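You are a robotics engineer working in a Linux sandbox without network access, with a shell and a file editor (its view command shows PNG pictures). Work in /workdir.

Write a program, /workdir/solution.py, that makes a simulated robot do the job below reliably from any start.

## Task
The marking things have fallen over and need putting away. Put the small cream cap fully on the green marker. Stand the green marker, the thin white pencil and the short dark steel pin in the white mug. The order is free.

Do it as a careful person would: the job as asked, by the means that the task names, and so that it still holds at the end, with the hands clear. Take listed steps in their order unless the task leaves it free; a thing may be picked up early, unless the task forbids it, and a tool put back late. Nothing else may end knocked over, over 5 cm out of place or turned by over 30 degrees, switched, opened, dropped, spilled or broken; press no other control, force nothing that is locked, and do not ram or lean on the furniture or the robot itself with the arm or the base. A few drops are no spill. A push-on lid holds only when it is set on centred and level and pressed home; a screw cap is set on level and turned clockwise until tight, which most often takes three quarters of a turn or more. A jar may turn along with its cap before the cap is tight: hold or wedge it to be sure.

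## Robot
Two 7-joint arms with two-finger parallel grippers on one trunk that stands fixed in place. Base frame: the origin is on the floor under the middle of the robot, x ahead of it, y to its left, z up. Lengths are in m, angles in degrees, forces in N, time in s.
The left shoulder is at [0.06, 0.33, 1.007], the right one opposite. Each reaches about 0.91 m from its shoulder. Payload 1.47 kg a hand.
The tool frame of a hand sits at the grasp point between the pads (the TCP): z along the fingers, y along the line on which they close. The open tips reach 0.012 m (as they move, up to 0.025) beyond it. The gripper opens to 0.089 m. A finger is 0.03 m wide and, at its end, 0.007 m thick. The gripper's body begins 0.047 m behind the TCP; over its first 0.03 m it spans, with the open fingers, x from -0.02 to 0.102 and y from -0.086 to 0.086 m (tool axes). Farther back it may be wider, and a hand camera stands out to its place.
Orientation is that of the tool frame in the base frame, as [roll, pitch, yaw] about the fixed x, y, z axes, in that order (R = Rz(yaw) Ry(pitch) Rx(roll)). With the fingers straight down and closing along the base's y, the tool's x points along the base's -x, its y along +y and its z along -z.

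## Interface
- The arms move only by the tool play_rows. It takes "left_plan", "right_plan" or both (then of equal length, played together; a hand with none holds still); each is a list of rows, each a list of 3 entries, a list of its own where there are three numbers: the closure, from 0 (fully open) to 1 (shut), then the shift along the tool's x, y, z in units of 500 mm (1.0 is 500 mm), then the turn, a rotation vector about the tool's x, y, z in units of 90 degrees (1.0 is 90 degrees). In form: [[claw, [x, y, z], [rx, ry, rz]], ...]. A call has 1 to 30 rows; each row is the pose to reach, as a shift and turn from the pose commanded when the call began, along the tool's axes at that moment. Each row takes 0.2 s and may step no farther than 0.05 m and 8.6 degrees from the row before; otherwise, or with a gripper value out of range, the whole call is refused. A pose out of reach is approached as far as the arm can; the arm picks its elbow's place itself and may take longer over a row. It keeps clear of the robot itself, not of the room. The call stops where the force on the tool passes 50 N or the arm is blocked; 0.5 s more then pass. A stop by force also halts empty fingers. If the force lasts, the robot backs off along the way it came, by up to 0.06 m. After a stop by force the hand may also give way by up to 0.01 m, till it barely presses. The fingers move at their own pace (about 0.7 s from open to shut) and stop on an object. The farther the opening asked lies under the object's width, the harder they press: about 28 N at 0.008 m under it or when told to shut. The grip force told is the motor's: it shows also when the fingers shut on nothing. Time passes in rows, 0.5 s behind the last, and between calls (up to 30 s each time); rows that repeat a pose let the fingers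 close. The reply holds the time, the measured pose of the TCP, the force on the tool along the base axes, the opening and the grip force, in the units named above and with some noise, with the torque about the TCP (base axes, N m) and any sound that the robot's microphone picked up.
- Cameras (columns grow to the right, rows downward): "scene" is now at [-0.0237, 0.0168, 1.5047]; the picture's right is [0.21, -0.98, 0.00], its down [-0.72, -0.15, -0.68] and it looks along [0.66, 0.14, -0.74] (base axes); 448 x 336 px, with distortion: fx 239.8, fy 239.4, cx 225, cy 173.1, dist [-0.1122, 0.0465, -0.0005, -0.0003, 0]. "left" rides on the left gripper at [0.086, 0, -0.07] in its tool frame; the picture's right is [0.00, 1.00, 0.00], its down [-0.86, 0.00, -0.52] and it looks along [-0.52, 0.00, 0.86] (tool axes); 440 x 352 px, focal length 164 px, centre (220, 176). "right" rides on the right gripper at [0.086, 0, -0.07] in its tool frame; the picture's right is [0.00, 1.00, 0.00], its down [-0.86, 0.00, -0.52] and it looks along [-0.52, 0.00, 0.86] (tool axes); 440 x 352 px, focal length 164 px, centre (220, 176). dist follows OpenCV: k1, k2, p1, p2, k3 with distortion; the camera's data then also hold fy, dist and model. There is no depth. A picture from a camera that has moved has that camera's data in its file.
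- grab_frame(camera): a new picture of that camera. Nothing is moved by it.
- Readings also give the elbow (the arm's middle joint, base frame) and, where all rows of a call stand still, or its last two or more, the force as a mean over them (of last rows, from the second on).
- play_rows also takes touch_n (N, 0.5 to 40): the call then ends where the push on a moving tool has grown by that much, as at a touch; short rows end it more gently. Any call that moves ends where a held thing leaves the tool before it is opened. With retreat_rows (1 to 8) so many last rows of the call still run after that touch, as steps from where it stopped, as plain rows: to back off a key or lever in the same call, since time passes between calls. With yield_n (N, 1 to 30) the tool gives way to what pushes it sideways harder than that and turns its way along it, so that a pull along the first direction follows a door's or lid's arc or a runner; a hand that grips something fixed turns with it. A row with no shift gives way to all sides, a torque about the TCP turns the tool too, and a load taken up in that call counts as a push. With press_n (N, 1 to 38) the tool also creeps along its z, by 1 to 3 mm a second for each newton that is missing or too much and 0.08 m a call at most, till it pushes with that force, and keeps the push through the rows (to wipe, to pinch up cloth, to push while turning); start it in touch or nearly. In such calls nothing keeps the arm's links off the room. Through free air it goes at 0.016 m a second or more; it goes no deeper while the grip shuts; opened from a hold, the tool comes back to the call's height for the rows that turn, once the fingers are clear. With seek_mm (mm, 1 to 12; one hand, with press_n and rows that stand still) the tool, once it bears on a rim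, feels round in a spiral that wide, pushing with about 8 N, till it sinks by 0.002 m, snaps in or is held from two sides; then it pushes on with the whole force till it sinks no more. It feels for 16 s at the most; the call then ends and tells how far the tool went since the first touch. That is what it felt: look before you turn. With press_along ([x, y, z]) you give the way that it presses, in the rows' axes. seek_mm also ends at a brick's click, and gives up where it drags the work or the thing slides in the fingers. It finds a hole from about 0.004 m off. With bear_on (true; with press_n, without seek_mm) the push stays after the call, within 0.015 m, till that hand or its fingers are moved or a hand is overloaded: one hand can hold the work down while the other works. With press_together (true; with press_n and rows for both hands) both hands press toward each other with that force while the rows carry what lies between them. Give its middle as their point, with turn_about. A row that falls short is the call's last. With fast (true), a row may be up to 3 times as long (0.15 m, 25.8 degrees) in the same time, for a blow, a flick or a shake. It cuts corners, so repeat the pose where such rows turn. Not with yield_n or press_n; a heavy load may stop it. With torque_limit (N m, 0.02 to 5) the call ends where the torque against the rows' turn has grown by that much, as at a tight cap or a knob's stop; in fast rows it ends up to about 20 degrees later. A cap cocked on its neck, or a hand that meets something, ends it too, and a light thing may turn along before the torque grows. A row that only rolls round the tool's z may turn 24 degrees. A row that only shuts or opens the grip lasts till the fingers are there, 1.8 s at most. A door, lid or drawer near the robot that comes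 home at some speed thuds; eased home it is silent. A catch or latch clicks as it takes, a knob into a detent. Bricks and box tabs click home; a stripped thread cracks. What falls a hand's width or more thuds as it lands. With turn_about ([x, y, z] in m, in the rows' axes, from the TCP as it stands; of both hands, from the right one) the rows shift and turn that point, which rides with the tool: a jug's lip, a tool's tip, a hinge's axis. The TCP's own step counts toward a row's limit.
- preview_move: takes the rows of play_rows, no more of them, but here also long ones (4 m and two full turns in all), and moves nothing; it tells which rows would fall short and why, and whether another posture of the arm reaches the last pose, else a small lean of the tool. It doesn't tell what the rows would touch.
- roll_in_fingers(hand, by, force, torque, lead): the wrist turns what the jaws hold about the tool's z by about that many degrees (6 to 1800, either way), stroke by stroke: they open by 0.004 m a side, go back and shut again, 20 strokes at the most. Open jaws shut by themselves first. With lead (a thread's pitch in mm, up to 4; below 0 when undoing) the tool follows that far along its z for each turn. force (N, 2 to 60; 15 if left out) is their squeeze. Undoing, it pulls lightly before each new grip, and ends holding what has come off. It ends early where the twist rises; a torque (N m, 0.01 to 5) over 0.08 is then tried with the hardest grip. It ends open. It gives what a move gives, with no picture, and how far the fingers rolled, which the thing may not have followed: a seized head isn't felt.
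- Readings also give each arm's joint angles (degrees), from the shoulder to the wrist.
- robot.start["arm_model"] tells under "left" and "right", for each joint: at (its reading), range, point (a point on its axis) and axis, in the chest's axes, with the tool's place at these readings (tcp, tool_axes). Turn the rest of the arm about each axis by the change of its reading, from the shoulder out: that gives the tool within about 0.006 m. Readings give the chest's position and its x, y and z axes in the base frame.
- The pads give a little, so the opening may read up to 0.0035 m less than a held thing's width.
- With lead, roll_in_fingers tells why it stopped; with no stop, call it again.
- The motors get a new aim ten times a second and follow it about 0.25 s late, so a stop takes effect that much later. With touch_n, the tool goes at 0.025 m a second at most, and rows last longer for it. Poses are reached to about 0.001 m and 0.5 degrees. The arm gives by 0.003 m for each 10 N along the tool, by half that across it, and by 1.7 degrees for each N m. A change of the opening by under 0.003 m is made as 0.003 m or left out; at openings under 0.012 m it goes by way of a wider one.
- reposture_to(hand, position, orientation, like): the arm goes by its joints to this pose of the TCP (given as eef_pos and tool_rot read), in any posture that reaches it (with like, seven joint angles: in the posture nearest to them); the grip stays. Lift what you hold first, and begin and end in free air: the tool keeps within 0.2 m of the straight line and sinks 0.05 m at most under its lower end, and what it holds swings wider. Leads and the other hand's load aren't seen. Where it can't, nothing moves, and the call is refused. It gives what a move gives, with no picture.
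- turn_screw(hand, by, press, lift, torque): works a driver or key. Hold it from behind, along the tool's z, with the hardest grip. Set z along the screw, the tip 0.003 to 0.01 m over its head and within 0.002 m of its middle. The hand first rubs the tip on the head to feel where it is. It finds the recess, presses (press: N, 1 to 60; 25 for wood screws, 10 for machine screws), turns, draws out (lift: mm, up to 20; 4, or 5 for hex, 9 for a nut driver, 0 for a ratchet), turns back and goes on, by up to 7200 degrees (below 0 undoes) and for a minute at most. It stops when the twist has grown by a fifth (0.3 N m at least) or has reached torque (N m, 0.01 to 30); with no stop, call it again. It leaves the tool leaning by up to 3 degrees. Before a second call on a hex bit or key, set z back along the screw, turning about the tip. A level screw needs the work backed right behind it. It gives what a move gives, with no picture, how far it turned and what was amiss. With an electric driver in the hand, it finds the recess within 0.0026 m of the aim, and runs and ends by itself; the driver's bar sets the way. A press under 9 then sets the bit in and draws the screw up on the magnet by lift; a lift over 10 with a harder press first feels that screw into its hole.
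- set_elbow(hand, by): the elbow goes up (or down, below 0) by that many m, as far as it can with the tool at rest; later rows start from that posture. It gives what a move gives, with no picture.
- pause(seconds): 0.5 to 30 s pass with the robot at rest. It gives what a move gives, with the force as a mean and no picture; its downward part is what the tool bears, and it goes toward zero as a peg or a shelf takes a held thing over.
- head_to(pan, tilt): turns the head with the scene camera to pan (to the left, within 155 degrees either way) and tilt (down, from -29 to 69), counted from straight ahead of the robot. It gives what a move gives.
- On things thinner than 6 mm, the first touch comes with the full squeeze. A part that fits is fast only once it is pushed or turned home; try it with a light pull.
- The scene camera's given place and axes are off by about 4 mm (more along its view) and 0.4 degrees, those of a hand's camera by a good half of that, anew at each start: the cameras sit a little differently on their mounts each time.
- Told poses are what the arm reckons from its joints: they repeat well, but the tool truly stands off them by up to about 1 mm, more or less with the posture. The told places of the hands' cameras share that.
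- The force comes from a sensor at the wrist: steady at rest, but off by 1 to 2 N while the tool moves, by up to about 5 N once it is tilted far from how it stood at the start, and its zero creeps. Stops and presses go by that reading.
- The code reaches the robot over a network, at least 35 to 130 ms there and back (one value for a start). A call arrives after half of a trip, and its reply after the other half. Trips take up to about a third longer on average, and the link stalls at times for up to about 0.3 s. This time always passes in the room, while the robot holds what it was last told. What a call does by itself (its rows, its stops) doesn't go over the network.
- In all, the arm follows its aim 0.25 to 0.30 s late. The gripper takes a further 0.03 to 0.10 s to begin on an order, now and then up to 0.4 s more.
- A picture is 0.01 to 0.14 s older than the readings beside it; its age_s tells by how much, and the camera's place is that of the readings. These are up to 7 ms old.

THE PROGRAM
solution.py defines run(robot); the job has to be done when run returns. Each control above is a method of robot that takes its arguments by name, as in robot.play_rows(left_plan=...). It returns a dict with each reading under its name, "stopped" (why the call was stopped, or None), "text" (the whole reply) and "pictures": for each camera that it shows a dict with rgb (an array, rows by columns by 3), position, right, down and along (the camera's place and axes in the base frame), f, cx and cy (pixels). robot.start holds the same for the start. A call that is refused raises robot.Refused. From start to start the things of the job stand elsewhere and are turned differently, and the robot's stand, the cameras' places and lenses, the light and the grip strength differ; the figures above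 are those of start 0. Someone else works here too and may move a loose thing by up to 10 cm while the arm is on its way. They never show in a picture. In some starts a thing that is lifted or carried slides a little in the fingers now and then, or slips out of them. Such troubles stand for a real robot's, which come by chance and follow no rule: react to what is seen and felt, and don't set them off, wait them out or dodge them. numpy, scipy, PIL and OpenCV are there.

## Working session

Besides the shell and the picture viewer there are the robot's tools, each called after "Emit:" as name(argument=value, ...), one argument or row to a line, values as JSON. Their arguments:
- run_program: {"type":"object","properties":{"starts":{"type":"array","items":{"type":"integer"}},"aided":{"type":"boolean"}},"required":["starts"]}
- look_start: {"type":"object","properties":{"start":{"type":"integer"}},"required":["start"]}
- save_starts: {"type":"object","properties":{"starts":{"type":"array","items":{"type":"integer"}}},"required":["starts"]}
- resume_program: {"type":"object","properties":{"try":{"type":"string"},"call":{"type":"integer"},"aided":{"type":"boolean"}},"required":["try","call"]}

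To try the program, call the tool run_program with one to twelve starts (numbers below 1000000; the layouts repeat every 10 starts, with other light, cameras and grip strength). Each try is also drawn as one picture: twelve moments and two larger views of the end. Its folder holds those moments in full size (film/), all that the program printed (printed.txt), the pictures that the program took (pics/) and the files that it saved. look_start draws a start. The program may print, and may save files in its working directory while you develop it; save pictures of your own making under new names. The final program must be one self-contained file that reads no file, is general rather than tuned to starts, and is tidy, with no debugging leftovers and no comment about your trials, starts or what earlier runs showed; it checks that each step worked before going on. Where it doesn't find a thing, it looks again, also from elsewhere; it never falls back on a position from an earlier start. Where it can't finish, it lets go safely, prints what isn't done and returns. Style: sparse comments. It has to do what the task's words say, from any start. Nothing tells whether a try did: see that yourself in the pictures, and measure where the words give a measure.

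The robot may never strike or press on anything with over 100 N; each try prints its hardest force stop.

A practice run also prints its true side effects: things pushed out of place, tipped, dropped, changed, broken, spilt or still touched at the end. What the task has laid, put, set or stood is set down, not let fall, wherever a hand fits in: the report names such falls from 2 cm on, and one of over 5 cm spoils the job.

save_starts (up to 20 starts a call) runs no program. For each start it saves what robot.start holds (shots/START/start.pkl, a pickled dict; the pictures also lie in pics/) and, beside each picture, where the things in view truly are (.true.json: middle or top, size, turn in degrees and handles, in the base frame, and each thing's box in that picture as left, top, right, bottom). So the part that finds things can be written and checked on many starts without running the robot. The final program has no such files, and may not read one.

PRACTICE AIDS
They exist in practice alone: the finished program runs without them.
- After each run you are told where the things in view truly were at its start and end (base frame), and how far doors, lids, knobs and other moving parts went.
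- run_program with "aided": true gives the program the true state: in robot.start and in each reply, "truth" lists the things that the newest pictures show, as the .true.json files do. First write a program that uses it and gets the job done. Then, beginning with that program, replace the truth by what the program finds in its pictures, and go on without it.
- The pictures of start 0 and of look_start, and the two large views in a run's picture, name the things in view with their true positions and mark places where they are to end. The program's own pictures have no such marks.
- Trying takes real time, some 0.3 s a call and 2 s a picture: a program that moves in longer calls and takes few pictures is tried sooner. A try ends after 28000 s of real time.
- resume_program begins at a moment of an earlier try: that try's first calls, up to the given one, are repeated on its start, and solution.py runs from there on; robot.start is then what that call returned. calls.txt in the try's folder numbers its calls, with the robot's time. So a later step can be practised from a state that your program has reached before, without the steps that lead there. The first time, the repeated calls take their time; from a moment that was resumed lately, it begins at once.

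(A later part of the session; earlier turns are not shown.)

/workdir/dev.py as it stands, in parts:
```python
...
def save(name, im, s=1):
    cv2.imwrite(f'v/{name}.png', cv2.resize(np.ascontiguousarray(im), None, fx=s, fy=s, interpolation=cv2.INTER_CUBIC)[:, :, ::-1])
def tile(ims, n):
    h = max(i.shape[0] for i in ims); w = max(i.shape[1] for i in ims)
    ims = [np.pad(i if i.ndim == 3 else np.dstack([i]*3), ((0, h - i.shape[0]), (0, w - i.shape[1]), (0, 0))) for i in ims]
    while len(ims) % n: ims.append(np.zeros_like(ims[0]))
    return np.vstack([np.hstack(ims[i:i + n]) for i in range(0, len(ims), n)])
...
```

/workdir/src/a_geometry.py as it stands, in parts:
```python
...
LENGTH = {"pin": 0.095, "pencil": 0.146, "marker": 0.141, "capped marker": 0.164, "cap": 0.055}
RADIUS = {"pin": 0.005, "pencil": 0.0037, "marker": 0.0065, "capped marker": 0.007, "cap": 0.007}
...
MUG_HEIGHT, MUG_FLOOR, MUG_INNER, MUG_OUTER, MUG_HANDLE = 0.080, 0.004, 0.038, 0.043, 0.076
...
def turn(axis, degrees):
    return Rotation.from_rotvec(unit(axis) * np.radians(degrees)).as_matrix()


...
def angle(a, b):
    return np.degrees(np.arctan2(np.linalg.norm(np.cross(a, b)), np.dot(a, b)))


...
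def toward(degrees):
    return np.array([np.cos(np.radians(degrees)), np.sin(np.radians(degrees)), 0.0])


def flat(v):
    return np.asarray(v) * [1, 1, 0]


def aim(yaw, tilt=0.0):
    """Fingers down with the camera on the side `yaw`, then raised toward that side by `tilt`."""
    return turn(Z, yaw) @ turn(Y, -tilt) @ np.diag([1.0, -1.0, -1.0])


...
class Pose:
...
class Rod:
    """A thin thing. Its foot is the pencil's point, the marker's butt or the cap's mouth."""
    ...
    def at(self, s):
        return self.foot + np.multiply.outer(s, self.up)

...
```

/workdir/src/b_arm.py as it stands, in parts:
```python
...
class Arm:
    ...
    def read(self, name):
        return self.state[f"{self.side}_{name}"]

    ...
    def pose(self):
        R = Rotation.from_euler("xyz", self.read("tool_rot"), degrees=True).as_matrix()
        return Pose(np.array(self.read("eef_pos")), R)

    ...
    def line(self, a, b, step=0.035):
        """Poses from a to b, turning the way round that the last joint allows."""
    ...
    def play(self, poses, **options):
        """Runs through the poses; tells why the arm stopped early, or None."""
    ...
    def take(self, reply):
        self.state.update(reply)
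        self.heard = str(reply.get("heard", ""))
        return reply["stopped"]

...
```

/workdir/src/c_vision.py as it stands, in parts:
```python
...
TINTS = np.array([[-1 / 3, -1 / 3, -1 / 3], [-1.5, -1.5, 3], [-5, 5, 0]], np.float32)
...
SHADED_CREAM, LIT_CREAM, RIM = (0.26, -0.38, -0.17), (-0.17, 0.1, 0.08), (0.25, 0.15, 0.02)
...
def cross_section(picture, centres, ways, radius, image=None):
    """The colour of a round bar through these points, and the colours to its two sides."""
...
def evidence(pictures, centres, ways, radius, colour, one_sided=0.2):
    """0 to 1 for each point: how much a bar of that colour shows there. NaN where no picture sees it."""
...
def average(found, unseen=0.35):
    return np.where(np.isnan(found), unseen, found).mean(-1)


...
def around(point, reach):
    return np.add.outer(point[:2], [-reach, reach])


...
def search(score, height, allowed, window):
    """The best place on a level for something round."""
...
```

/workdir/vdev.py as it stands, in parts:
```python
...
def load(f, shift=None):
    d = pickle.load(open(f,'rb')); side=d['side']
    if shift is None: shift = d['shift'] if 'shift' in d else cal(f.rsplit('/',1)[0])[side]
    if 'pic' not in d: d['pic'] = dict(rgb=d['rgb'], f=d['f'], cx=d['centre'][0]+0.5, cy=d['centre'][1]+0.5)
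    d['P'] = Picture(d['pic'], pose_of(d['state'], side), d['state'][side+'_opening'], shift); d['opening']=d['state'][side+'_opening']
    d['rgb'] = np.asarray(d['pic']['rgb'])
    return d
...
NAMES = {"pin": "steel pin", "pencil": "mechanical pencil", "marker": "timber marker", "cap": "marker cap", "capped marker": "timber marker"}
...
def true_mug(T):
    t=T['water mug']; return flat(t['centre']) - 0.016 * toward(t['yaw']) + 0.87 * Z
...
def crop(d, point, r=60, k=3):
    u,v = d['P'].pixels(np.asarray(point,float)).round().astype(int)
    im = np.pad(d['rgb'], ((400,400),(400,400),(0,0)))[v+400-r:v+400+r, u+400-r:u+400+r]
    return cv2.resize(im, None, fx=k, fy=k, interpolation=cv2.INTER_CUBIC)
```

View /workdir/v/a.png

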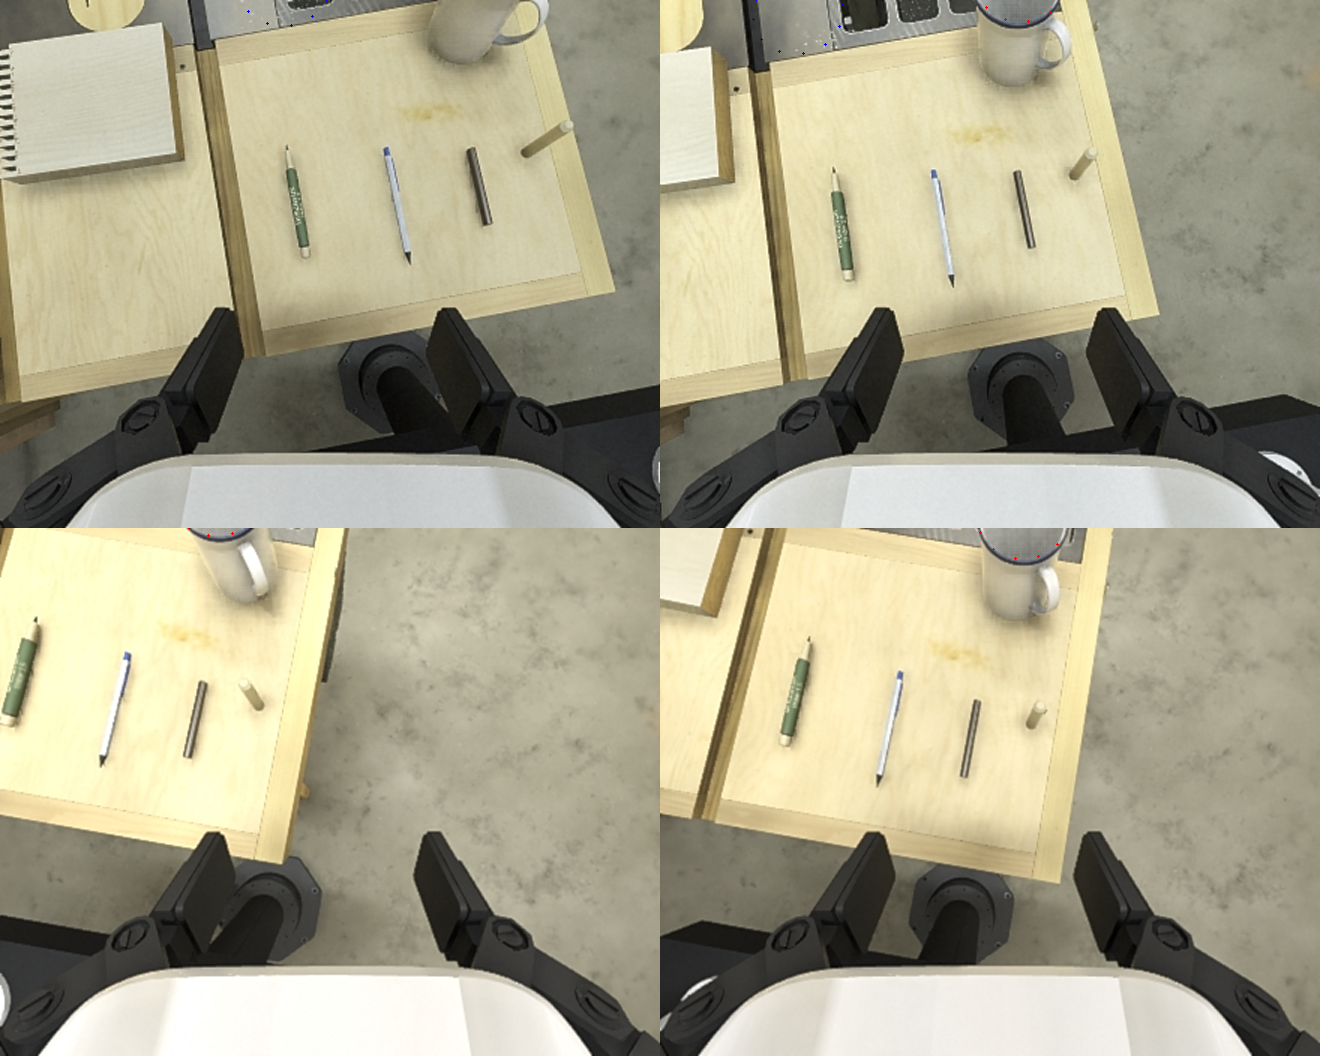

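```bash
cd /workdir && cat > t4.py <<'EOF'
import pickle,glob,sys
run,a,b=sys.argv[1],int(sys.argv[2]),int(sys.argv[3])
for f in sorted(glob.glob(f'runs/{run}/p*.pkl')):
    d=pickle.load(open(f,'rb')); st=d['state']
    if a<=d['k']<=b:
        print(d['k'],f.split('/')[-1],d['side'])
        for s in ('left','right'): print('   ',s,st[s+'_eef_pos'],st[s+'_tool_rot'],st[s+'_joint angles'])
EOF
python t4.py 011_start23 135 158; python t4.py 011_start24 125 140; python t4.py 011_start24 440 470 | tail -6; python - <<'EOF'
import pickle
m=pickle.load(open('/workdir/shots/0/start.pkl','rb'))['arm_model']['left']; print(m['range'])
EOF
grep -c slipped runs/009_start*/printed.txt; grep -h -i "slip" runs/009_start*/printed.txt | cut -c1-150 | head -20
```

```text
135 p028_stand.pkl left
    left [0.6161, 0.1527, 1.0399] [180.0, -60.0, -50.1] [-150.0, -22.7, 138.1, 106.9, -89.6, -58.3, 67.6]
    right [0.7214, 0.0488, 1.1099] [138.6, -85.4, 69.6] [57.3, 29.1, -33.0, 85.5, 175.6, 17.3, -163.5]
142 p029_stand.pkl left
    left [0.616, 0.1527, 1.0398] [180.0, -60.0, -50.0] [-149.9, -22.7, 138.0, 106.9, -89.6, -58.3, 67.6]
    right [0.6345, 0.0036, 1.0536] [146.0, -84.7, 62.1] [105.8, 54.2, -86.3, 117.5, 167.8, 35.4, -119.0]
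156 p030_overview.pkl left
    left [0.4395, 0.1907, 1.0589] [-179.5, -35.1, -10.1] [16.3, -39.6, 6.0, 149.9, -6.2, 35.3, 16.1]
    right [0.4202, -0.3598, 1.101] [179.9, -25.1, 20.3] [130.4, 45.8, -155.8, 135.4, 37.8, 73.1, -56.6]
158 p031_overview.pkl left
    left [0.4399, 0.0499, 1.0604] [179.5, -34.8, -9.9] [13.2, -24.8, 25.8, 136.2, -9.6, 35.8, 36.1]
    right [0.4202, -0.3599, 1.101] [179.9, -25.1, 20.3] [130.4, 45.8, -155.7, 135.4, 37.9, 73.1, -56.6]
128 p029_stand.pkl left
    left [0.633, 0.1184, 1.0097] [179.9, -60.1, -60.0] [-153.7, -35.7, 141.3, 94.0, -87.3, -67.7, 66.4]
    right [0.6263, -0.0659, 1.0535] [131.7, -84.0, 105.7] [77.3, 19.1, -70.4, 124.4, 126.8, 67.5, -135.0]
459 p134_stand.pkl right
    left [0.5894, -0.0244, 1.1085] [-102.2, -84.0, -105.0] [-103.6, -1.6, 138.7, 119.9, -164.4, 30.6, 161.9]
    right [0.6196, -0.1411, 1.0389] [-179.8, -60.0, 59.7] [-69.3, 74.2, 96.6, 121.2, -59.2, 28.2, -16.0]
461 p135_stand.pkl right
    left [0.6769, -0.0251, 1.1086] [-102.0, -84.0, -105.3] [-131.1, -15.9, 159.7, 101.9, -175.4, 25.5, 175.5]
    right [0.6191, -0.1413, 1.0399] [-179.9, -60.0, 59.8] [-69.4, 74.2, 96.7, 121.2, -59.2, 28.3, -16.0]
[[-175.0, 175.0], [-116.0, 118.0], [-175.0, 175.0], [-3.0, 181.0], [-175.0, 175.0], [-95.0, 178.0], [-175.0, 175.0]]
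runs/009_start1/printed.txt:0
runs/009_start10/printed.txt:0
runs/009_start11/printed.txt:1
runs/009_start12/printed.txt:1
runs/009_start2/printed.txt:1
runs/009_start3/printed.txt:0
runs/009_start4/printed.txt:0
runs/009_start5/printed.txt:0
runs/009_start6/printed.txt:0
runs/009_start7/printed.txt:2
runs/009_start8/printed.txt:0
runs/009_start9/printed.txt:0
SETBACK the pin slipped out of the left hand
SETBACK the pin slipped out of the left hand
SETBACK the pin slipped out of the left hand
SETBACK the pin slipped out of the left hand
SETBACK the pin slipped out of the left hand
```

```bash
cd /workdir && cat > /tmp/x1.py <<'EOF'

def run(robot):
    state = dict(robot.start); print(list(state))
    state.setdefault("chest position", [0, 0, 1.007])
    robot.start.setdefault("arm_model", {s: {"point": [[0.06, k * 0.33, 0]]} for s, k in (("left", 1), ("right", -1))})
    arm = Arm(robot, state, "left"); arm.asked = 0
    def show(tag):
        T = {t['name']: t for t in state.get('truth', [])}
        t = T.get('steel pin'); p = arm.pose
        if t: print(tag, state['time_s'], np.round(p.R.T @ (np.array(t['centre']) - p.p) * 1000, 1), 'tilt', t['tilt'], 'hand', round(angle(p.R[:, 0], Z)), 'op', arm.read('opening'), 'F', arm.read('finger_force'))
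    show('start')
    for k in range(3):
        arm.take(robot.pause(seconds=1.0)); robot.grab_frame(camera='left'); show('pause')
    goal = Pose(arm.pose.p + [0.0, 0, 0.17], aim(-30, 85))
    poses = arm.line(arm.pose, goal)
    for k in range(0, len(poses), 2):
        st = arm.play(poses[k:k + 2]); show(f'row{k} {st}')
        if st: break
EOF
cat src/a_geometry.py src/b_arm.py src/c_vision.py /tmp/x1.py > solution.py; sed -n 126,131p runs/011_start27/calls.txt; sed -n 50,60p runs/011_start27/log.txt | cut -c1-150
```

```text
126 226.4 s play_rows
127 226.5 s grab_frame
128 228.2 s play_rows
129 229.7 s play_rows
130 234.9 s play_rows
131 238.6 s play_rows
[118] done choose_grasp pin left interim False cost 0.32 yaw -169
[120] find_lying find pin n=1 0.94 err [0.5 0.6 0. ] tilt 90 hd 11/11
[120] done choose_grasp pin left interim False cost 0.32 yaw -169
[123] fit_lying confirm pin 0.58 err [-1.4 -0.2  0. ] tilt 90 hd 11/11
[125] done lower -1.1
[127] fit_lying confirm pin 0.43 err [-9.5 -1.9 -0.1] tilt 90 hd 11/11
[129] in hand steel pin left [-43.8   0.5  21.2] model [-44.    0.   21.2] tilt 90 exp 90 op 0.0105
[129] done grasp 
[130] heard thud stop stopped in row 22 (left hand): the held thing left the tool; the commanded pose is now the measured one
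[130] in hand steel pin left [-64.9  93.4  87.4] model [-44.    0.   21.2] tilt 90 exp 63 op 0.0
[130] SETBACK stand the pin slipped out of the left hand
```

Emit:
resume_program(
  try="011_start27",
  call=129,
  aided=true,
)

```text
start 27: the program ran to its end; ended at 246 s after 15 calls; force stops 0; side effects: none; picture: runs/012_start27/film.png
truly, at the start (base frame, m): timber marker middle [0.571, 0.159, 0.876], turned -90.0 degrees; water mug middle [0.741, 0.015, 0.91], turned 37.0 degrees; mechanical pencil middle [0.543, 0.039, 0.874], turned -90.0 degrees; steel pin middle [0.547, -0.06, 0.875], turned -90.0 degrees; marker cap middle [0.58, -0.131, 0.897], turned -90.0 degrees
truly, at the end (base frame, m): timber marker middle [0.55, 0.105, 0.877], turned -90.0 degrees; water mug middle [0.741, 0.015, 0.91], turned 37.0 degrees; mechanical pencil middle [0.473, 0.042, 0.874], turned -90.0 degrees; steel pin middle [0.496, -0.049, 0.875], turned -68.0 degrees; marker cap middle [0.615, 0.105, 0.878], turned -90.0 degrees
['stopped', 'text', 'time_s', 'left_eef_pos', 'left_tool_rot', 'left_wrist_force', 'left_ft_torque', 'left_opening', 'left_finger_force', 'left_joint angles', 'left_elbow', 'right_eef_pos', 'right_tool_rot', 'right_wrist_force', 'right_ft_torque', 'right_opening', 'right_finger_force', 'right_joint angles', 'right_elbow', "left joints allow a turn about the tool's z of", 'chest position', 'chest axes', 'head pan, tilt', 'truth', 'pictures', 'arm_model']
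start 229.7 [-43.7   0.4  21.4] tilt 90 hand 90 op 0.0105 F 28.0
pause 231.3 [-43.4   0.3  20.5] tilt 90 hand 90 op 0.0105 F 27.1
pause 233.1 [-43.4   0.3  20.5] tilt 90 hand 90 op 0.0105 F 27.5
pause 234.9 [-43.4   0.3  20.5] tilt 90 hand 90 op 0.0105 F 27.8
row0 None 236.1 [-43.8   0.2  20.6] tilt 87 hand 93 op 0.0105 F 27.7
row2 None 237.2 [-43.5   0.4  20.7] tilt 85 hand 95 op 0.0105 F 27.6
row4 None 238.3 [-43.7   0.6  20.8] tilt 83 hand 97 op 0.0105 F 28.1
row6 None 239.4 [-43.2   0.3  20.6] tilt 85 hand 96 op 0.0105 F 28.0
row8 None 241.3 [-44.1  -0.2  20.5] tilt 86 hand 94 op 0.0105 F 27.9
row10 None 242.5 [-44.7  -0.1  20.6] tilt 90 hand 90 op 0.0105 F 28.2
row12 None 243.6 [-43.2   0.4  20.6] tilt 94 hand 86 op 0.0105 F 27.8
row14 None 244.9 [-43.5  -0.1  20.6] tilt 100 hand 80 op 0.0105 F 28.2
row16 stopped in row 2 (left hand): the held thing left the tool; the commanded pose is now the measured one 246.3 [-53.9 100.5  85.9] tilt 90 hand 73 op 0.0 F 22.5
```

```bash
cd /workdir && cat > t3.py <<'EOF'
from vdev import *
ims=[]
for s in (22,23,24,25,27,29):
    run=f'011_start{s}'
    fs=sorted(glob.glob(f'runs/{run}/p*_look_in_mug.pkl'))[-3:]
    st=sorted(glob.glob(f'runs/{run}/p*_stand.pkl'))
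    st=[f for f in st if 'mechanical pencil' in (T:=pickle.load(open(f,'rb')))['truth'] and T['truth']['mechanical pencil']['centre'][2]>0.9 and not T['loads']][:1]
    for f in st+fs:
        d=load(f); ims.append(crop(d, true_mug(d['truth'])+0.10*Z, 55,2))
save('b', tile([ims[4*j+i] for i in range(4) for j in range(6)],6))
EOF
python t3.py; grep -h find_in_mug runs/011_start2[2-9]/log.txt runs/011_start30/log.txt | awk '{k=$3" "$4; t=$NF; if ($4=="capped") {sc=$7} else {sc=$6}; if (t!=90 && t!=89) a[k]=a[k]" "sc; else b[k]=b[k]" "sc} END {for (k in a) print k, "IN:", a[k]; for (k in b) print k, "OUT:", b[k]}' | cut -c1-330
```

```text
look_in_mug capped IN:  0.35 0.36 0.36 0.37 0.36 0.38 0.38 0.36 0.34 0.36 0.51 0.43 0.55 0.55 0.39 0.41 0.41 0.48 0.54 0.50 0.45
look_in_mug pencil IN:  0.50 0.51 0.33 0.31 0.29 0.33 0.33 0.31 0.34 0.36 0.34 0.27 0.30 0.32 0.35 0.32 0.33 0.31 0.32 0.33 0.35 0.38 0.37 0.47 0.24 0.25 0.25 0.24 0.24 0.24 0.24 0.24 0.24 0.51 0.37 0.38 0.35 0.37 0.37 0.36 0.34 0.34 0.46 0.42 0.28 0.25 0.26 0.27 0.26 0.28 0.25 0.26 0.26 0.71 0.68 0.65
stand capped IN:  0.63 0.41 0.70 0.08 0.71 0.34 0.68 0.26 0.75 0.77 0.62
stand pin IN:  0.43 0.66 0.62 0.51 0.72 0.62 0.49 0.46 0.53
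stand pencil IN:  0.92 0.35 0.34 0.37 0.43 0.37 0.32 0.36 0.44
look_in_mug pin IN:  0.40 0.41 0.41 0.48 0.51 0.45 0.46 0.44 0.44 0.36 0.35 0.35 0.35 0.34 0.34 0.34 0.36 0.37 0.37 0.38 0.36 0.35 0.36 0.38 0.41
look_in_mug capped OUT:  0.13
```

View /workdir/v/b.png

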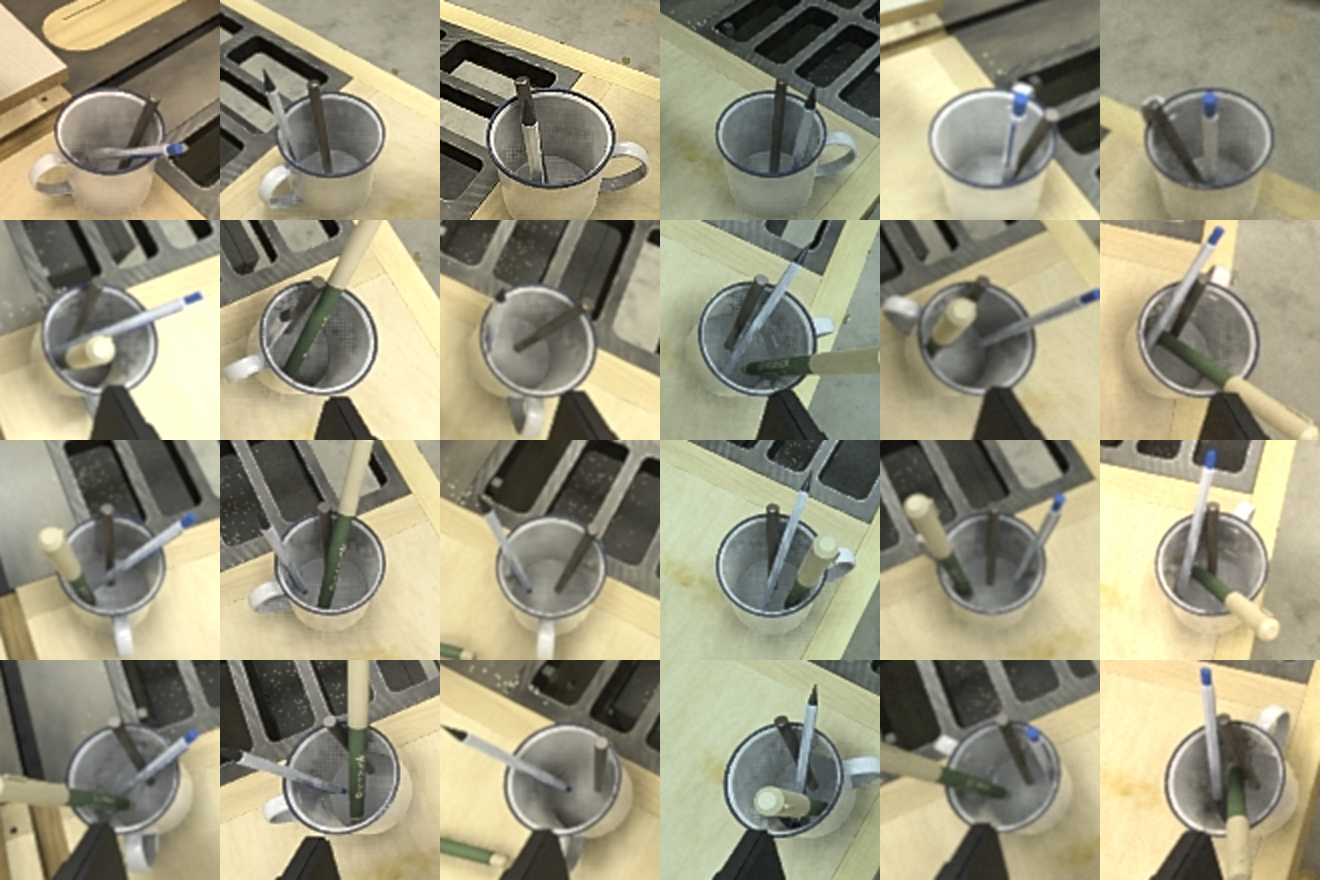

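```bash
cd /workdir && cat > t5.py <<'EOF'
from vdev import *
import sys
def sets():
    out=[]
    for run in sorted(glob.glob('runs/01[01]_start*'))+sorted(glob.glob('runs/0[2-9]*_start*')):
        fs=sorted(glob.glob(f'{run}/p*_look_in_mug.pkl')); seen=set()
        for k in range(0,len(fs)-2,3):
            T=pickle.load(open(fs[k+2],'rb'))['truth']
            key=tuple(tuple(np.round(T[n]['centre'],2)) for n in ('steel pin','mechanical pencil','timber marker'))
            if key in seen: continue
            seen.add(key); out.append(('look',fs[k:k+3]))
        for f in sorted(glob.glob(f'{run}/p*_stand.pkl')):
            if not pickle.load(open(f,'rb'))['loads']: out.append(('one',[f]))
    return out
def inside(T,kind):
    t=T[NAMES[kind]]; return np.linalg.norm(flat(t['centre']-true_mug(T)))<0.04 and t['foot_top_z'][0]<0.89
def leanings(kind):
    reach = MUG_INNER - RADIUS[kind]
    feet = [r * reach * toward(a) for r, step in ((0, 360), (0.35, 45), (0.7, 20), (1, 15)) for a in range(0, 360, step)]
    feet, rests = np.moveaxis(list(product(feet, [reach * toward(a) for a in range(0, 360, 6)])), 1, 0)
    height = np.minimum(np.sqrt(LENGTH[kind] ** 2 - ((rests - feet) ** 2).sum(1)), MUG_HEIGHT - MUG_FLOOR)
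    ups = rests - feet + height[:, None] * Z
    return feet + MUG_FLOOR * Z, ups / np.linalg.norm(ups, axis=1, keepdims=True)
IN_MUG = {"pin": [(0.012, 0.092, 0.005, (0.42,-0.1,-0.1))], "pencil": [(0.03, 0.13, 0.0037, None), (0.137, 0.144, 0.003, (0.2,0.9,0.45))],
          "capped marker": [(0.03, 0.106, 0.0065, (0.3, -0.15, 0.6)), (0.113, 0.158, 0.007, None)]}
def barness(picture, centres, ways, radius):
    inner, sides = cross_section(picture, centres, ways, radius)
    a, b = ((inner - side) @ TINTS.T * [1, 0.7, 0.7] for side in sides)
    return np.tanh(np.sqrt(np.maximum((a * b).sum(-1), 0)) / 0.22)
def find_in_mug(pictures, mug, kind, expected=None):
    feet, ups = (v[:, None] for v in leanings(kind))
    parts=[]
    for a, b, radius, colour in IN_MUG[kind]:
        points, found = feet + np.linspace(a, b, 3+int((b-a)/0.006))[:, None] * ups, []
        for picture in pictures:
            eye = picture.eye - mug
            rise = np.maximum(MUG_HEIGHT - points[..., 2:], 0) / (eye[2] - points[..., 2:])
            hidden = (rise[..., 0] > 0) & (np.linalg.norm(flat(points + rise * (eye - points)), axis=-1) > 0.036)
            e = barness(picture, mug+points, ups, radius) if colour is None else evidence([picture], mug+points, ups, radius, colour, 0.35)
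            found.append(np.where(hidden, np.nan, e))
        found=np.concatenate(found,1)
        parts.append((np.nansum(found,1)/((~np.isnan(found)).sum(1)*0.8+0.2*found.shape[1]), 0.5 if colour is None else 1))
    scores=np.prod([(p+0.02)**w for p,w in parts],0)**(1/sum(w for p,w in parts))
    best = np.argmax(scores)
    return scores.max(), Rod(kind, feet[best, 0], ups[best, 0]), [round(float(p[best]),2) for p,w in parts]
if __name__=='__main__':
    res={}
    for tag,fs in sets():
        ds=[load(f) for f in fs]; T=ds[-1]['truth']; mug=true_mug(T); P=[d['P'] for d in ds]
        for kind in IN_MUG:
            if kind=='pencil' and T[NAMES[kind]]['tilt']>100: continue
            if T[NAMES[kind]]['foot_top_z'][0]>0.89: continue
            sc,rod,parts=find_in_mug(P,mug,kind); ins=inside(T,kind)
            mid=mug+rod.at(LENGTH['marker' if kind=='capped marker' else kind]/2)
            res.setdefault((tag,kind,bool(ins)),[]).append(f"{sc:.2f}"+(f"({np.linalg.norm(mid-T[NAMES[kind]]['centre'])*1000:.0f})" if ins else ''))
    for k in sorted(res): print(k,' '.join(sorted(res[k])))
EOF
time python t5.py
```

```text
('look', 'capped marker', False) 0.07 0.07 0.07 0.08 0.09 0.10 0.10 0.10 0.14
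('look', 'capped marker', True) 0.35(3) 0.43(8) 0.46(1) 0.47(2) 0.47(2) 0.48(2) 0.48(3) 0.50(7) 0.65(1)
('look', 'pencil', False) 0.26
('look', 'pencil', True) 0.54(3) 0.57(3) 0.71(5) 0.74(7) 0.76(1) 0.80(7) 0.82(1) 0.82(1) 0.87(3) 0.88(3)
('look', 'pin', False) 0.25
('look', 'pin', True) 0.44(2) 0.48(47) 0.48(6) 0.49(45) 0.55(52) 0.56(1) 0.57(2) 0.58(6) 0.59(58) 0.60(2) 0.62(2) 0.65(1) 0.65(2) 0.65(5) 0.66(1) 0.71(1) 0.77(2)
('one', 'capped marker', False) 0.08 0.09 0.09 0.09 0.09 0.09 0.10 0.10 0.10 0.11 0.11 0.11 0.12 0.12 0.12 0.14 0.15 0.15 0.15 0.16
('one', 'capped marker', True) 0.58(10) 0.63(6) 0.67(1) 0.69(20) 0.70(4) 0.75(2) 0.77(26) 0.91(28)
('one', 'pencil', False) 0.31 0.34 0.38 0.40 0.40 0.41 0.43 0.43 0.47 0.61
('one', 'pencil', True) 0.67(10) 0.72(6) 0.73(1) 0.77(1) 0.82(1) 0.85(7) 0.86(12) 0.87(1) 0.87(3) 0.90(3) 0.90(7) 0.92(12) 0.95(1) 0.96(16) 0.97(16)
('one', 'pin', True) 0.55(8) 0.57(28) 0.59(25) 0.60(38) 0.64(37) 0.67(9) 0.73(28) 0.83(26) 0.83(8) 0.85(17) 0.85(20) 0.88(6) 0.89(5) 0.90(26) 0.91(11) 0.91(6) 0.92(11) 0.92(19) 0.93(29) 0.93(9) 0.94(11) 0.94(26) 0.94(8) 0.95(10) 0.95(8) 0.95(8) 0.96(9) 0.97(10) 0.97(11) 0.97(13) 0.98(10) 0.99(9)
real	0m10.097s
user	0m9.149s
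sys	0m0.669s
```

```bash
cd /workdir && cat > t6.py <<'EOF'
from t5 import *
np.set_printoptions(precision=2,suppress=True,linewidth=200)
rows={True:[],False:[]}; pin=[]; gr=[]
for tag,fs in sets():
    ds=[load(f) for f in fs]; T=ds[-1]['truth']; mug=true_mug(T); P=[d['P'] for d in ds]
    for kind,part in (('pencil',1),('pin',0),('capped marker',0)):
        if kind=='pencil' and T[NAMES[kind]]['tilt']>100 or T[NAMES[kind]]['foot_top_z'][0]>0.89: continue
        sc,rod,parts=find_in_mug(P,mug,kind); a,b,r,c=IN_MUG[kind][part]
        if kind!='pencil':
            a=0.05
            if np.linalg.norm(mug+rod.at(LENGTH['marker' if kind!='pin' else kind]/2)-T[NAMES[kind]]['centre'])>0.01: continue
        for p in P:
            inner,sides=cross_section(p,mug+rod.at(np.linspace(a,b,5)),rod.up,r)
            c=np.array([(inner-s)@TINTS.T for s in sides])
            if kind=='pencil': rows[bool(inside(T,kind))].append(np.r_[np.nanmean(c,(0,1)), np.nanmean(c[...,1].min(0))])
            else: (pin if kind=='pin' else gr).append(np.nanmedian(c,(0,1)))
for k,v in list(rows.items())+[('pin',pin),('green',gr)]:
    print(k,len(v)); print(np.nanpercentile(v,[5,25,50,75,95],axis=0).T)
EOF
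python t6.py 2>/dev/null
```

```text
True 45
[[-0.28  0.11  0.27  0.39  0.63]
 [ 0.4   1.1   1.28  1.53  1.73]
 [ 0.18  0.62  0.76  0.9   1.12]
 [-0.44  0.78  1.09  1.35  1.48]]
False 13
[[-0.12  0.02  0.14  0.19  0.22]
 [ 0.15  0.28  0.33  0.46  0.58]
 [ 0.05  0.12  0.15  0.23  0.33]
 [-0.15  0.18  0.21  0.26  0.44]]
pin 53
[[ 0.13  0.29  0.39  0.52  0.7 ]
 [-0.39 -0.35 -0.3  -0.24 -0.14]
 [-0.25 -0.23 -0.2  -0.15 -0.1 ]]
green 32
[[-0.02  0.16  0.24  0.37  0.5 ]
 [-0.64 -0.45 -0.4  -0.37 -0.19]
 [-0.06  0.24  0.35  0.47  0.57]]
```

```bash
cd /workdir && sed -i 's/(0.42,-0.1,-0.1)/(0.39,-0.3,-0.2)/; s/(0.2,0.9,0.45)/BLUE/; s/(0.3, -0.15, 0.6)/(0.25, -0.35, 0.45)/' t5.py && python t5.py && sed -i 's/np.where(hidden, np.nan, e))/np.where(hidden, np.nan, e*e))/' t5.py && echo squared && python t5.py
```

```text
('look', 'capped marker', False) 0.07 0.08 0.08 0.09 0.09 0.09 0.09 0.12 0.13
('look', 'capped marker', True) 0.49(3) 0.52(8) 0.54(2) 0.55(5) 0.59(3) 0.60(1) 0.61(2) 0.61(4) 0.73(1)
('look', 'pencil', False) 0.21
('look', 'pencil', True) 0.48(3) 0.49(3) 0.68(5) 0.69(1) 0.72(1) 0.75(1) 0.76(1) 0.76(2) 0.79(3) 0.82(3)
('look', 'pin', False) 0.19
('look', 'pin', True) 0.50(58) 0.53(6) 0.55(2) 0.56(6) 0.58(5) 0.60(2) 0.64(5) 0.67(2) 0.68(2) 0.68(5) 0.69(2) 0.76(1) 0.76(2) 0.77(2) 0.78(2) 0.82(1) 0.84(1)
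('one', 'capped marker', False) 0.08 0.08 0.09 0.10 0.10 0.10 0.10 0.11 0.11 0.12 0.13 0.13 0.13 0.15 0.18 0.18 0.20 0.21 0.24 0.24
('one', 'capped marker', True) 0.71(23) 0.79(4) 0.81(6) 0.85(10) 0.87(20) 0.92(25) 0.93(15) 0.95(26)
('one', 'pencil', False) 0.24 0.27 0.31 0.31 0.32 0.32 0.33 0.35 0.38 0.50
('one', 'pencil', True) 0.60(10) 0.62(6) 0.69(1) 0.69(1) 0.70(1) 0.78(7) 0.79(1) 0.80(3) 0.81(12) 0.82(12) 0.86(3) 0.87(11) 0.89(1) 0.91(1) 0.93(16)
('one', 'pin', True) 0.44(27) 0.49(29) 0.50(8) 0.53(34) 0.66(28) 0.70(20) 0.71(33) 0.78(11) 0.81(9) 0.82(12) 0.85(10) 0.87(8) 0.89(17) 0.89(25) 0.91(6) 0.92(8) 0.94(25) 0.94(5) 0.94(8) 0.94(9) 0.95(17) 0.95(29) 0.95(9) 0.97(11) 0.97(13) 0.97(13) 0.97(9) 0.98(7) 0.99(10) 0.99(9) 1.01(11) 1.01(8)
squared
('look', 'capped marker', False) 0.06 0.06 0.06 0.06 0.07 0.07 0.07 0.07 0.07
('look', 'capped marker', True) 0.38(3) 0.40(8) 0.42(2) 0.45(3) 0.46(2) 0.47(1) 0.49(2) 0.51(1) 0.62(1)
('look', 'pencil', False) 0.09
('look', 'pencil', True) 0.32(3) 0.35(7) 0.54(1) 0.61(1) 0.63(5) 0.64(1) 0.67(2) 0.68(1) 0.69(4) 0.73(3)
('look', 'pin', False) 0.09
('look', 'pin', True) 0.36(58) 0.37(2) 0.39(2) 0.41(2) 0.44(5) 0.47(2) 0.47(5) 0.52(2) 0.52(6) 0.55(5) 0.57(2) 0.61(2) 0.62(1) 0.64(2) 0.64(2) 0.70(1) 0.73(1)
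('one', 'capped marker', False) 0.07 0.07 0.07 0.07 0.07 0.07 0.07 0.07 0.07 0.07 0.07 0.07 0.07 0.07 0.07 0.08 0.08 0.09 0.09 0.11
('one', 'capped marker', True) 0.59(23) 0.67(2) 0.69(4) 0.75(20) 0.76(10) 0.83(27) 0.85(15) 0.88(26)
('one', 'pencil', False) 0.10 0.12 0.12 0.13 0.13 0.14 0.14 0.17 0.18 0.34
('one', 'pencil', True) 0.47(8) 0.49(10) 0.52(1) 0.54(1) 0.58(1) 0.66(1) 0.66(7) 0.68(4) 0.69(3) 0.75(12) 0.81(1) 0.81(11) 0.81(3) 0.83(1) 0.87(16)
('one', 'pin', True) 0.24(27) 0.27(37) 0.36(34) 0.38(9) 0.47(36) 0.49(20) 0.61(13) 0.64(33) 0.68(9) 0.69(12) 0.75(11) 0.78(17) 0.78(25) 0.83(6) 0.84(9) 0.86(8) 0.87(25) 0.87(5) 0.87(9) 0.88(13) 0.88(17) 0.89(29) 0.89(9) 0.92(13) 0.92(9) 0.93(11) 0.93(13) 0.95(10) 0.95(7) 0.96(9) 0.99(11) 0.99(8)
```

```bash
cd /workdir && grep -n -v -E "play_rows$|grab_frame$" runs/011_start24/calls.txt | head -12; grep -v -E "play_rows$|grab_frame$" runs/011_start23/calls.txt; cat > /tmp/x1.py <<'EOF'

def run(robot):
    state = dict(robot.start)
    arm = Arm(robot, state, "left")
    def show(tag): print(tag, state['time_s'], arm.read('eef_pos'), arm.read('tool_rot'), arm.read('joint angles'), arm.read('elbow'))
    show('start'); print(state['text'][:600])
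    for place, R, like in (([0.42, 0.36, 1.15], aim(-20, 25), [0, -25, 0, 115, 0, 65, 0]), ([0.42, 0.36, 1.15], aim(-20, 25), None), ([0.5, 0.33, 1.25], aim(0, 45), [0, -25, 0, 115, 0, 65, 0]), ([0.42, 0.36, 1.15], aim(-20, 25), [0, -25, 0, 115, 0, 65, 0])):
        try:
            kw = dict(like=like) if like else {}
            rep = robot.reposture_to(hand='left', position=place, orientation=Rotation.from_matrix(R).as_euler("xyz", degrees=True).tolist(), **kw)
            arm.take(rep); show('ok'); print(rep['text'][:300])
        except robot.Refused as e: print('refused', e)
EOF
cat src/a_geometry.py src/b_arm.py src/c_vision.py /tmp/x1.py > solution.py
```

```text
155:155 253.4 s reposture_to
372:372 615.0 s reposture_to
154 268.8 s reposture_to
```

Emit:
resume_program(
  try="011_start23",
  call=148,
)

```text
start 23: the program ran to its end; ended at 260 s after 4 calls; force stops 0; side effects: none; picture: runs/013_start23/film.png
truly, at the start (base frame, m): timber marker middle [0.571, 0.209, 0.876], turned -90.0 degrees; water mug middle [0.723, 0.044, 0.91], turned 83.0 degrees; mechanical pencil middle [0.543, 0.089, 0.874], turned -90.0 degrees; steel pin middle [0.548, -0.01, 0.875], turned -90.0 degrees; marker cap middle [0.58, -0.081, 0.897], turned -90.0 degrees
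truly, at the end (base frame, m): timber marker middle [0.548, 0.155, 0.877], turned -90.0 degrees; water mug middle [0.724, 0.043, 0.91], turned 82.0 degrees; mechanical pencil middle [0.738, 0.058, 0.947], turned 118.0 degrees; steel pin middle [0.743, 0.016, 0.921], turned 79.0 degrees; marker cap middle [0.613, 0.154, 0.878], turned -90.0 degrees; pale end board middle [0.733, 0.435, 0.879], turned -128.0 degrees
start 252.4 [0.4185, 0.3598, 1.1492] [179.9, -30.6, -15.6] [-162.9, 16.8, 156.0, 102.3, -174.5, -65.0, 155.6] [0.0289, 0.362, 1.301]
time_s: 252.4
left_eef_pos: [0.4185, 0.3598, 1.1492]
left_tool_rot: [179.9, -30.6, -15.6]
left_wrist_force: [-0.4, -0.7, 0.3]
left_ft_torque: [0.14, -0.04, 0.05]
left_opening: 0.0888
left_finger_force: 0.0
left_joint angles: [-162.9, 16.8, 156.0, 102.3, -174.5, -65.0, 155.6]
left_elbow: [0.0289, 0.362, 1.301]
right_eef_pos: [0.4206, -0.3598, 1.1011]
right_tool_rot: [179.9, -25.1, 20.3]
right_wrist_force: [0.2, 0.2, 0.2]
right_ft_torque: [0.0, 0.01, -0.01]
right_opening: 0.0885
right_finger_force: 0.1
right_joint angles: [130.5, 45.7, -155.8, 135.4, 37.8, 73.0, -56.5]
right_elbow: [-0.0381, -0.
refused it found no way there; nothing moved
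ok 253.4 [0.4198, 0.3598, 1.1498] [179.9, -25.1, -19.9] [-155.2, 11.8, 148.4, 96.4, -174.5, -71.2, 151.9] [0.0571, 0.3621, 1.303]
time_s: 253.4
left_eef_pos: [0.4198, 0.3598, 1.1498]
left_tool_rot: [179.9, -25.1, -19.9]
left_wrist_force: [-0.3, -0.5, 0.3]
left_ft_torque: [0.12, -0.03, 0.02]
left_opening: 0.0888
left_finger_force: 0.1
left_joint angles: [-155.2, 11.8, 148.4, 96.4, -174.5, -71.2, 151.9]
left_elbow: [0.0571, 0.36
ok 258.6 [0.4993, 0.33, 1.2496] [-179.8, -45.0, -0.3] [-0.9, -35.5, 0.6, 122.7, 0.7, 47.7, -0.7] [-0.0671, 0.3278, 1.2759]
time_s: 258.6
left_eef_pos: [0.4993, 0.33, 1.2496]
left_tool_rot: [-179.8, -45.0, -0.3]
left_wrist_force: [-0.3, -0.9, -0.1]
left_ft_torque: [0.13, -0.06, 0.06]
left_opening: 0.0888
left_finger_force: 0.0
left_joint angles: [-0.9, -35.5, 0.6, 122.7, 0.7, 47.7, -0.7]
left_elbow: [-0.0671, 0.3278, 1.2
ok 259.8 [0.4198, 0.3601, 1.1496] [179.9, -25.3, -20.1] [19.8, -43.1, -20.5, 129.2, -6.5, 67.8, -17.4] [-0.0889, 0.4031, 1.254]
time_s: 259.8
left_eef_pos: [0.4198, 0.3601, 1.1496]
left_tool_rot: [179.9, -25.3, -20.1]
left_wrist_force: [-0.5, -0.2, -0.1]
left_ft_torque: [0.05, -0.07, 0.01]
left_opening: 0.0888
left_finger_force: 0.1
left_joint angles: [19.8, -43.1, -20.5, 129.2, -6.5, 67.8, -17.4]
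left_elbow: [-0.0889, 0.403
```

```bash
cd /workdir && cat > t7.py <<'EOF'
from vdev import *
import sys, os
from multiprocessing import Pool
np.seterr(all='ignore')
def files():
    out=[]
    for run in sorted(glob.glob('runs/01[01]_start*'))+sorted(glob.glob('runs/0[2-9]*_start*'))+sorted(glob.glob('runs/01[4-9]_start*')):
        for tag,n in (('stand',9),('look_in_mug',6),('overview',6)):
            fs=sorted(glob.glob(f'{run}/p*_{tag}.pkl'))
            out+=fs[:n] if tag!='look_in_mug' else fs[:3]+fs[-3:]
    return sorted(set(out))
ring = np.array([toward(a) for a in range(0, 360, 10)])
def cues(picture, centres):
    rim=centres[:,None]+0.079*Z
    near = flat(picture.eye - centres)
    near = np.stack([near @ turn(Z, a) for a in range(-50, 51, 25)], 1) / np.linalg.norm(near, axis=1)[:, None, None]
    warm = (picture.read(rim + 0.028 * near) - picture.read(rim + 0.041 * near - 0.03 * Z)) @ TINTS[1]
    line = evidence([picture], rim + 0.0425 * ring, np.cross(Z, ring), 0.0012, RIM, 0.3)
    return warm, line
def v0(picture, centres):
    warm,line=cues(picture,centres)
    return np.where(np.isnan(line).mean(1) < 0.25, average(line, 0.2) * (0.3 + 0.7 * average(np.clip(warm / 0.3, 0, 1), 0.5)), 0)
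def variant(picture, centres, w=0.0012, colour=RIM, size=1, one=0.3, floor=0.3, ws=0.3):
    rim=centres[:,None]+0.079*Z
    near = flat(picture.eye - centres)
    near = np.stack([near @ turn(Z, a) for a in range(-50, 51, 25)], 1) / np.linalg.norm(near, axis=1)[:, None, None]
    warm = (picture.read(rim + 0.028 * near) - picture.read(rim + 0.041 * near - 0.03 * Z)) @ TINTS[1]
    line = evidence([picture], rim + 0.0425 * ring, np.cross(Z, ring), w, np.array(colour)*size, one)
    return np.where(np.isnan(line).mean(1) < 0.25, average(line, 0.2) * (floor + (1-floor) * average(np.clip(warm / ws, 0, 1), 0.5)), 0)
from functools import partial
V={'v0':v0}
if os.path.exists('t7v.py'): exec(open('t7v.py').read())
def job(f):
    d=load(f); m=true_mug(d['truth']); P=d['P']; out={}
    if np.isnan(cues(P,m[None])[1]).mean()>0.2: return None
    for k,v in V.items():
        sc=lambda c:v(P,c)
        t=search(sc,0.87,lambda p:p[...,2]>0,around(m,0.006))
        fa=search(sc,0.87,lambda p:np.linalg.norm(flat(p-m),axis=-1)>0.03,np.array([[0.45,0.84],[-0.25,0.25]]))
        out[k]=(t[1],fa[1],0 if t[0] is None else np.linalg.norm(flat(t[0]-m)))
    return f,out
if __name__=='__main__':
    R=[r for r in Pool(os.cpu_count()).map(job,files()[::int(sys.argv[1]) if len(sys.argv)>1 else 1]) if r]
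    np.set_printoptions(precision=2,suppress=True); print(len(R))
    for k in V:
        a=np.array([r[1][k] for r in R]); print(k,'true',np.percentile(a[:,0],[0,2,10,50]),'false',np.percentile(a[:,1],[50,90,98,100]),'ratio',np.percentile(a[:,0]/(a[:,1]+.01),[0,2,10,50]),'err',np.percentile(a[:,2]*1000,[50,95]))
    k=list(V)[-1]; worst=sorted(R,key=lambda r:r[1][k][0])[:12]
    print([(r[0][5:],round(r[1][k][0],2)) for r in worst])
    save('b',tile([crop(d:=load(r[0]),true_mug(d['truth'])+0.07*Z,45,2) for r in worst],6))
EOF
nproc; time python t7.py 2
```

```text
2
85
v0 true [0.2  0.24 0.28 0.45] false [0.16 0.22 0.26 0.27] ratio [1.19 1.27 1.59 2.31] err [1.26 2.6 ]
[('011_start27/p136_look_in_mug.pkl', np.float64(0.2)), ('011_start22/p045_look_in_mug.pkl', np.float64(0.22)), ('011_start27/p062_look_in_mug.pkl', np.float64(0.25)), ('011_start30/p034_look_in_mug.pkl', np.float64(0.25)), ('011_start27/p112_stand.pkl', np.float64(0.26)), ('011_start24/p111_look_in_mug.pkl', np.float64(0.27)), ('011_start29/p247_look_in_mug.pkl', np.float64(0.28)), ('011_start28/p040_stand.pkl', np.float64(0.28)), ('011_start26/p034_stand.pkl', np.float64(0.28)), ('011_start27/p052_stand.pkl', np.float64(0.28)), ('010_start20/p043_look_in_mug.pkl', np.float64(0.29)), ('011_start27/p064_look_in_mug.pkl', np.float64(0.29))]
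real	0m23.052s
user	0m38.259s
sys	0m4.429s
```

View /workdir/v/b.png

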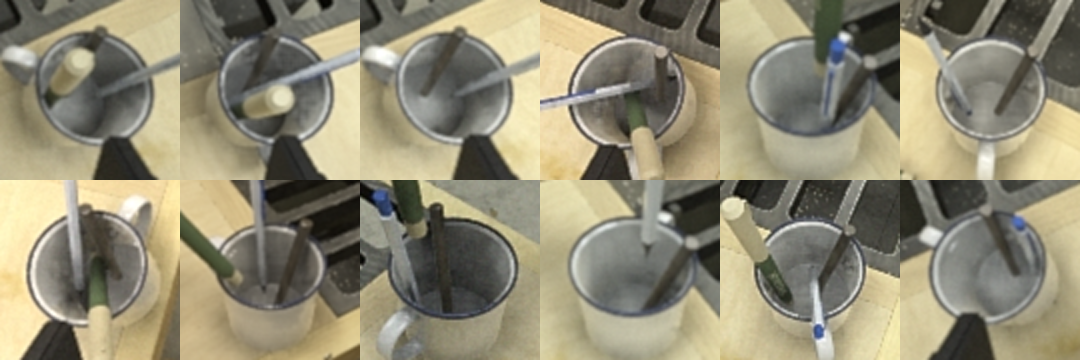

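```bash
cd /workdir && cat > t7v.py <<'EOF'
def ori(picture, centres, r=0.0425, k=1.6, eps=0.05, kt=2, wo=1, floor=0.5, h=0.079):
    rim=centres[:,None]+h*Z
    pts=rim+r*ring; sight=pts-picture.eye; ways=np.cross(Z,ring)
    px=np.linalg.norm(sight,axis=-1,keepdims=True)/picture.f
    across=np.cross(ways,sight); across/=np.linalg.norm(across,axis=-1,keepdims=True)
    across*=np.sign((across*ring).sum(-1,keepdims=True))
    L=lambda p: picture.read(p).mean(-1)
    mid=L(pts); res=0
    for s,w in ((-1,1),(1,wo)):
        d=L(pts+s*k*px*across)-mid
        c=pts+s*k/2*px*across
        t=L(c+k/2*px*ways)-L(c-k/2*px*ways)
        res=res+w*d/np.sqrt(d*d+(kt*t)**2+eps**2)/(1+wo)
    near = flat(picture.eye - centres)
    near = np.stack([near @ turn(Z, a) for a in range(-50, 51, 25)], 1) / np.linalg.norm(near, axis=1)[:, None, None]
    warm = (picture.read(rim + 0.028 * near) - picture.read(rim + 0.041 * near - 0.03 * Z)) @ TINTS[1]
    return np.where(np.isnan(res).mean(1) < 0.25, average(res, 0.2) * (floor + (1-floor) * average(np.clip(warm / 0.3, 0, 1), 0.5)), 0)
V={'o':ori,'nowarm':partial(ori,floor=1),'k2.2':partial(ori,k=2.2,floor=1),'kt4':partial(ori,kt=4,floor=1),'eps.1':partial(ori,eps=0.1,floor=1),'wo.5':partial(ori,wo=0.5,floor=1)}
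EOF
time python t7.py 2 | head -7
```

```text
85
o true [0.36 0.42 0.5  0.74] false [0.23 0.3  0.32 0.38] ratio [1.4  1.5  2.06 3.04] err [1.33 2.76]
nowarm true [0.39 0.47 0.57 0.77] false [0.31 0.49 0.54 0.63] ratio [0.88 0.95 1.38 2.34] err [1.33 2.38]
k2.2 true [0.36 0.45 0.55 0.75] false [0.34 0.49 0.56 0.65] ratio [0.77 0.94 1.26 2.04] err [1.35 2.76]
kt4 true [0.37 0.44 0.52 0.72] false [0.26 0.46 0.49 0.53] ratio [0.89 0.95 1.37 2.52] err [1.33 2.61]
eps.1 true [0.37 0.45 0.56 0.75] false [0.29 0.45 0.49 0.58] ratio [0.91 1.01 1.46 2.58] err [1.33 2.38]
wo.5 true [0.4  0.53 0.59 0.79] false [0.34 0.55 0.58 0.64] ratio [0.95 1.03 1.16 2.21] err [1.2  2.43]
real	3m13.706s
user	5m32.043s
sys	0m30.952s
```

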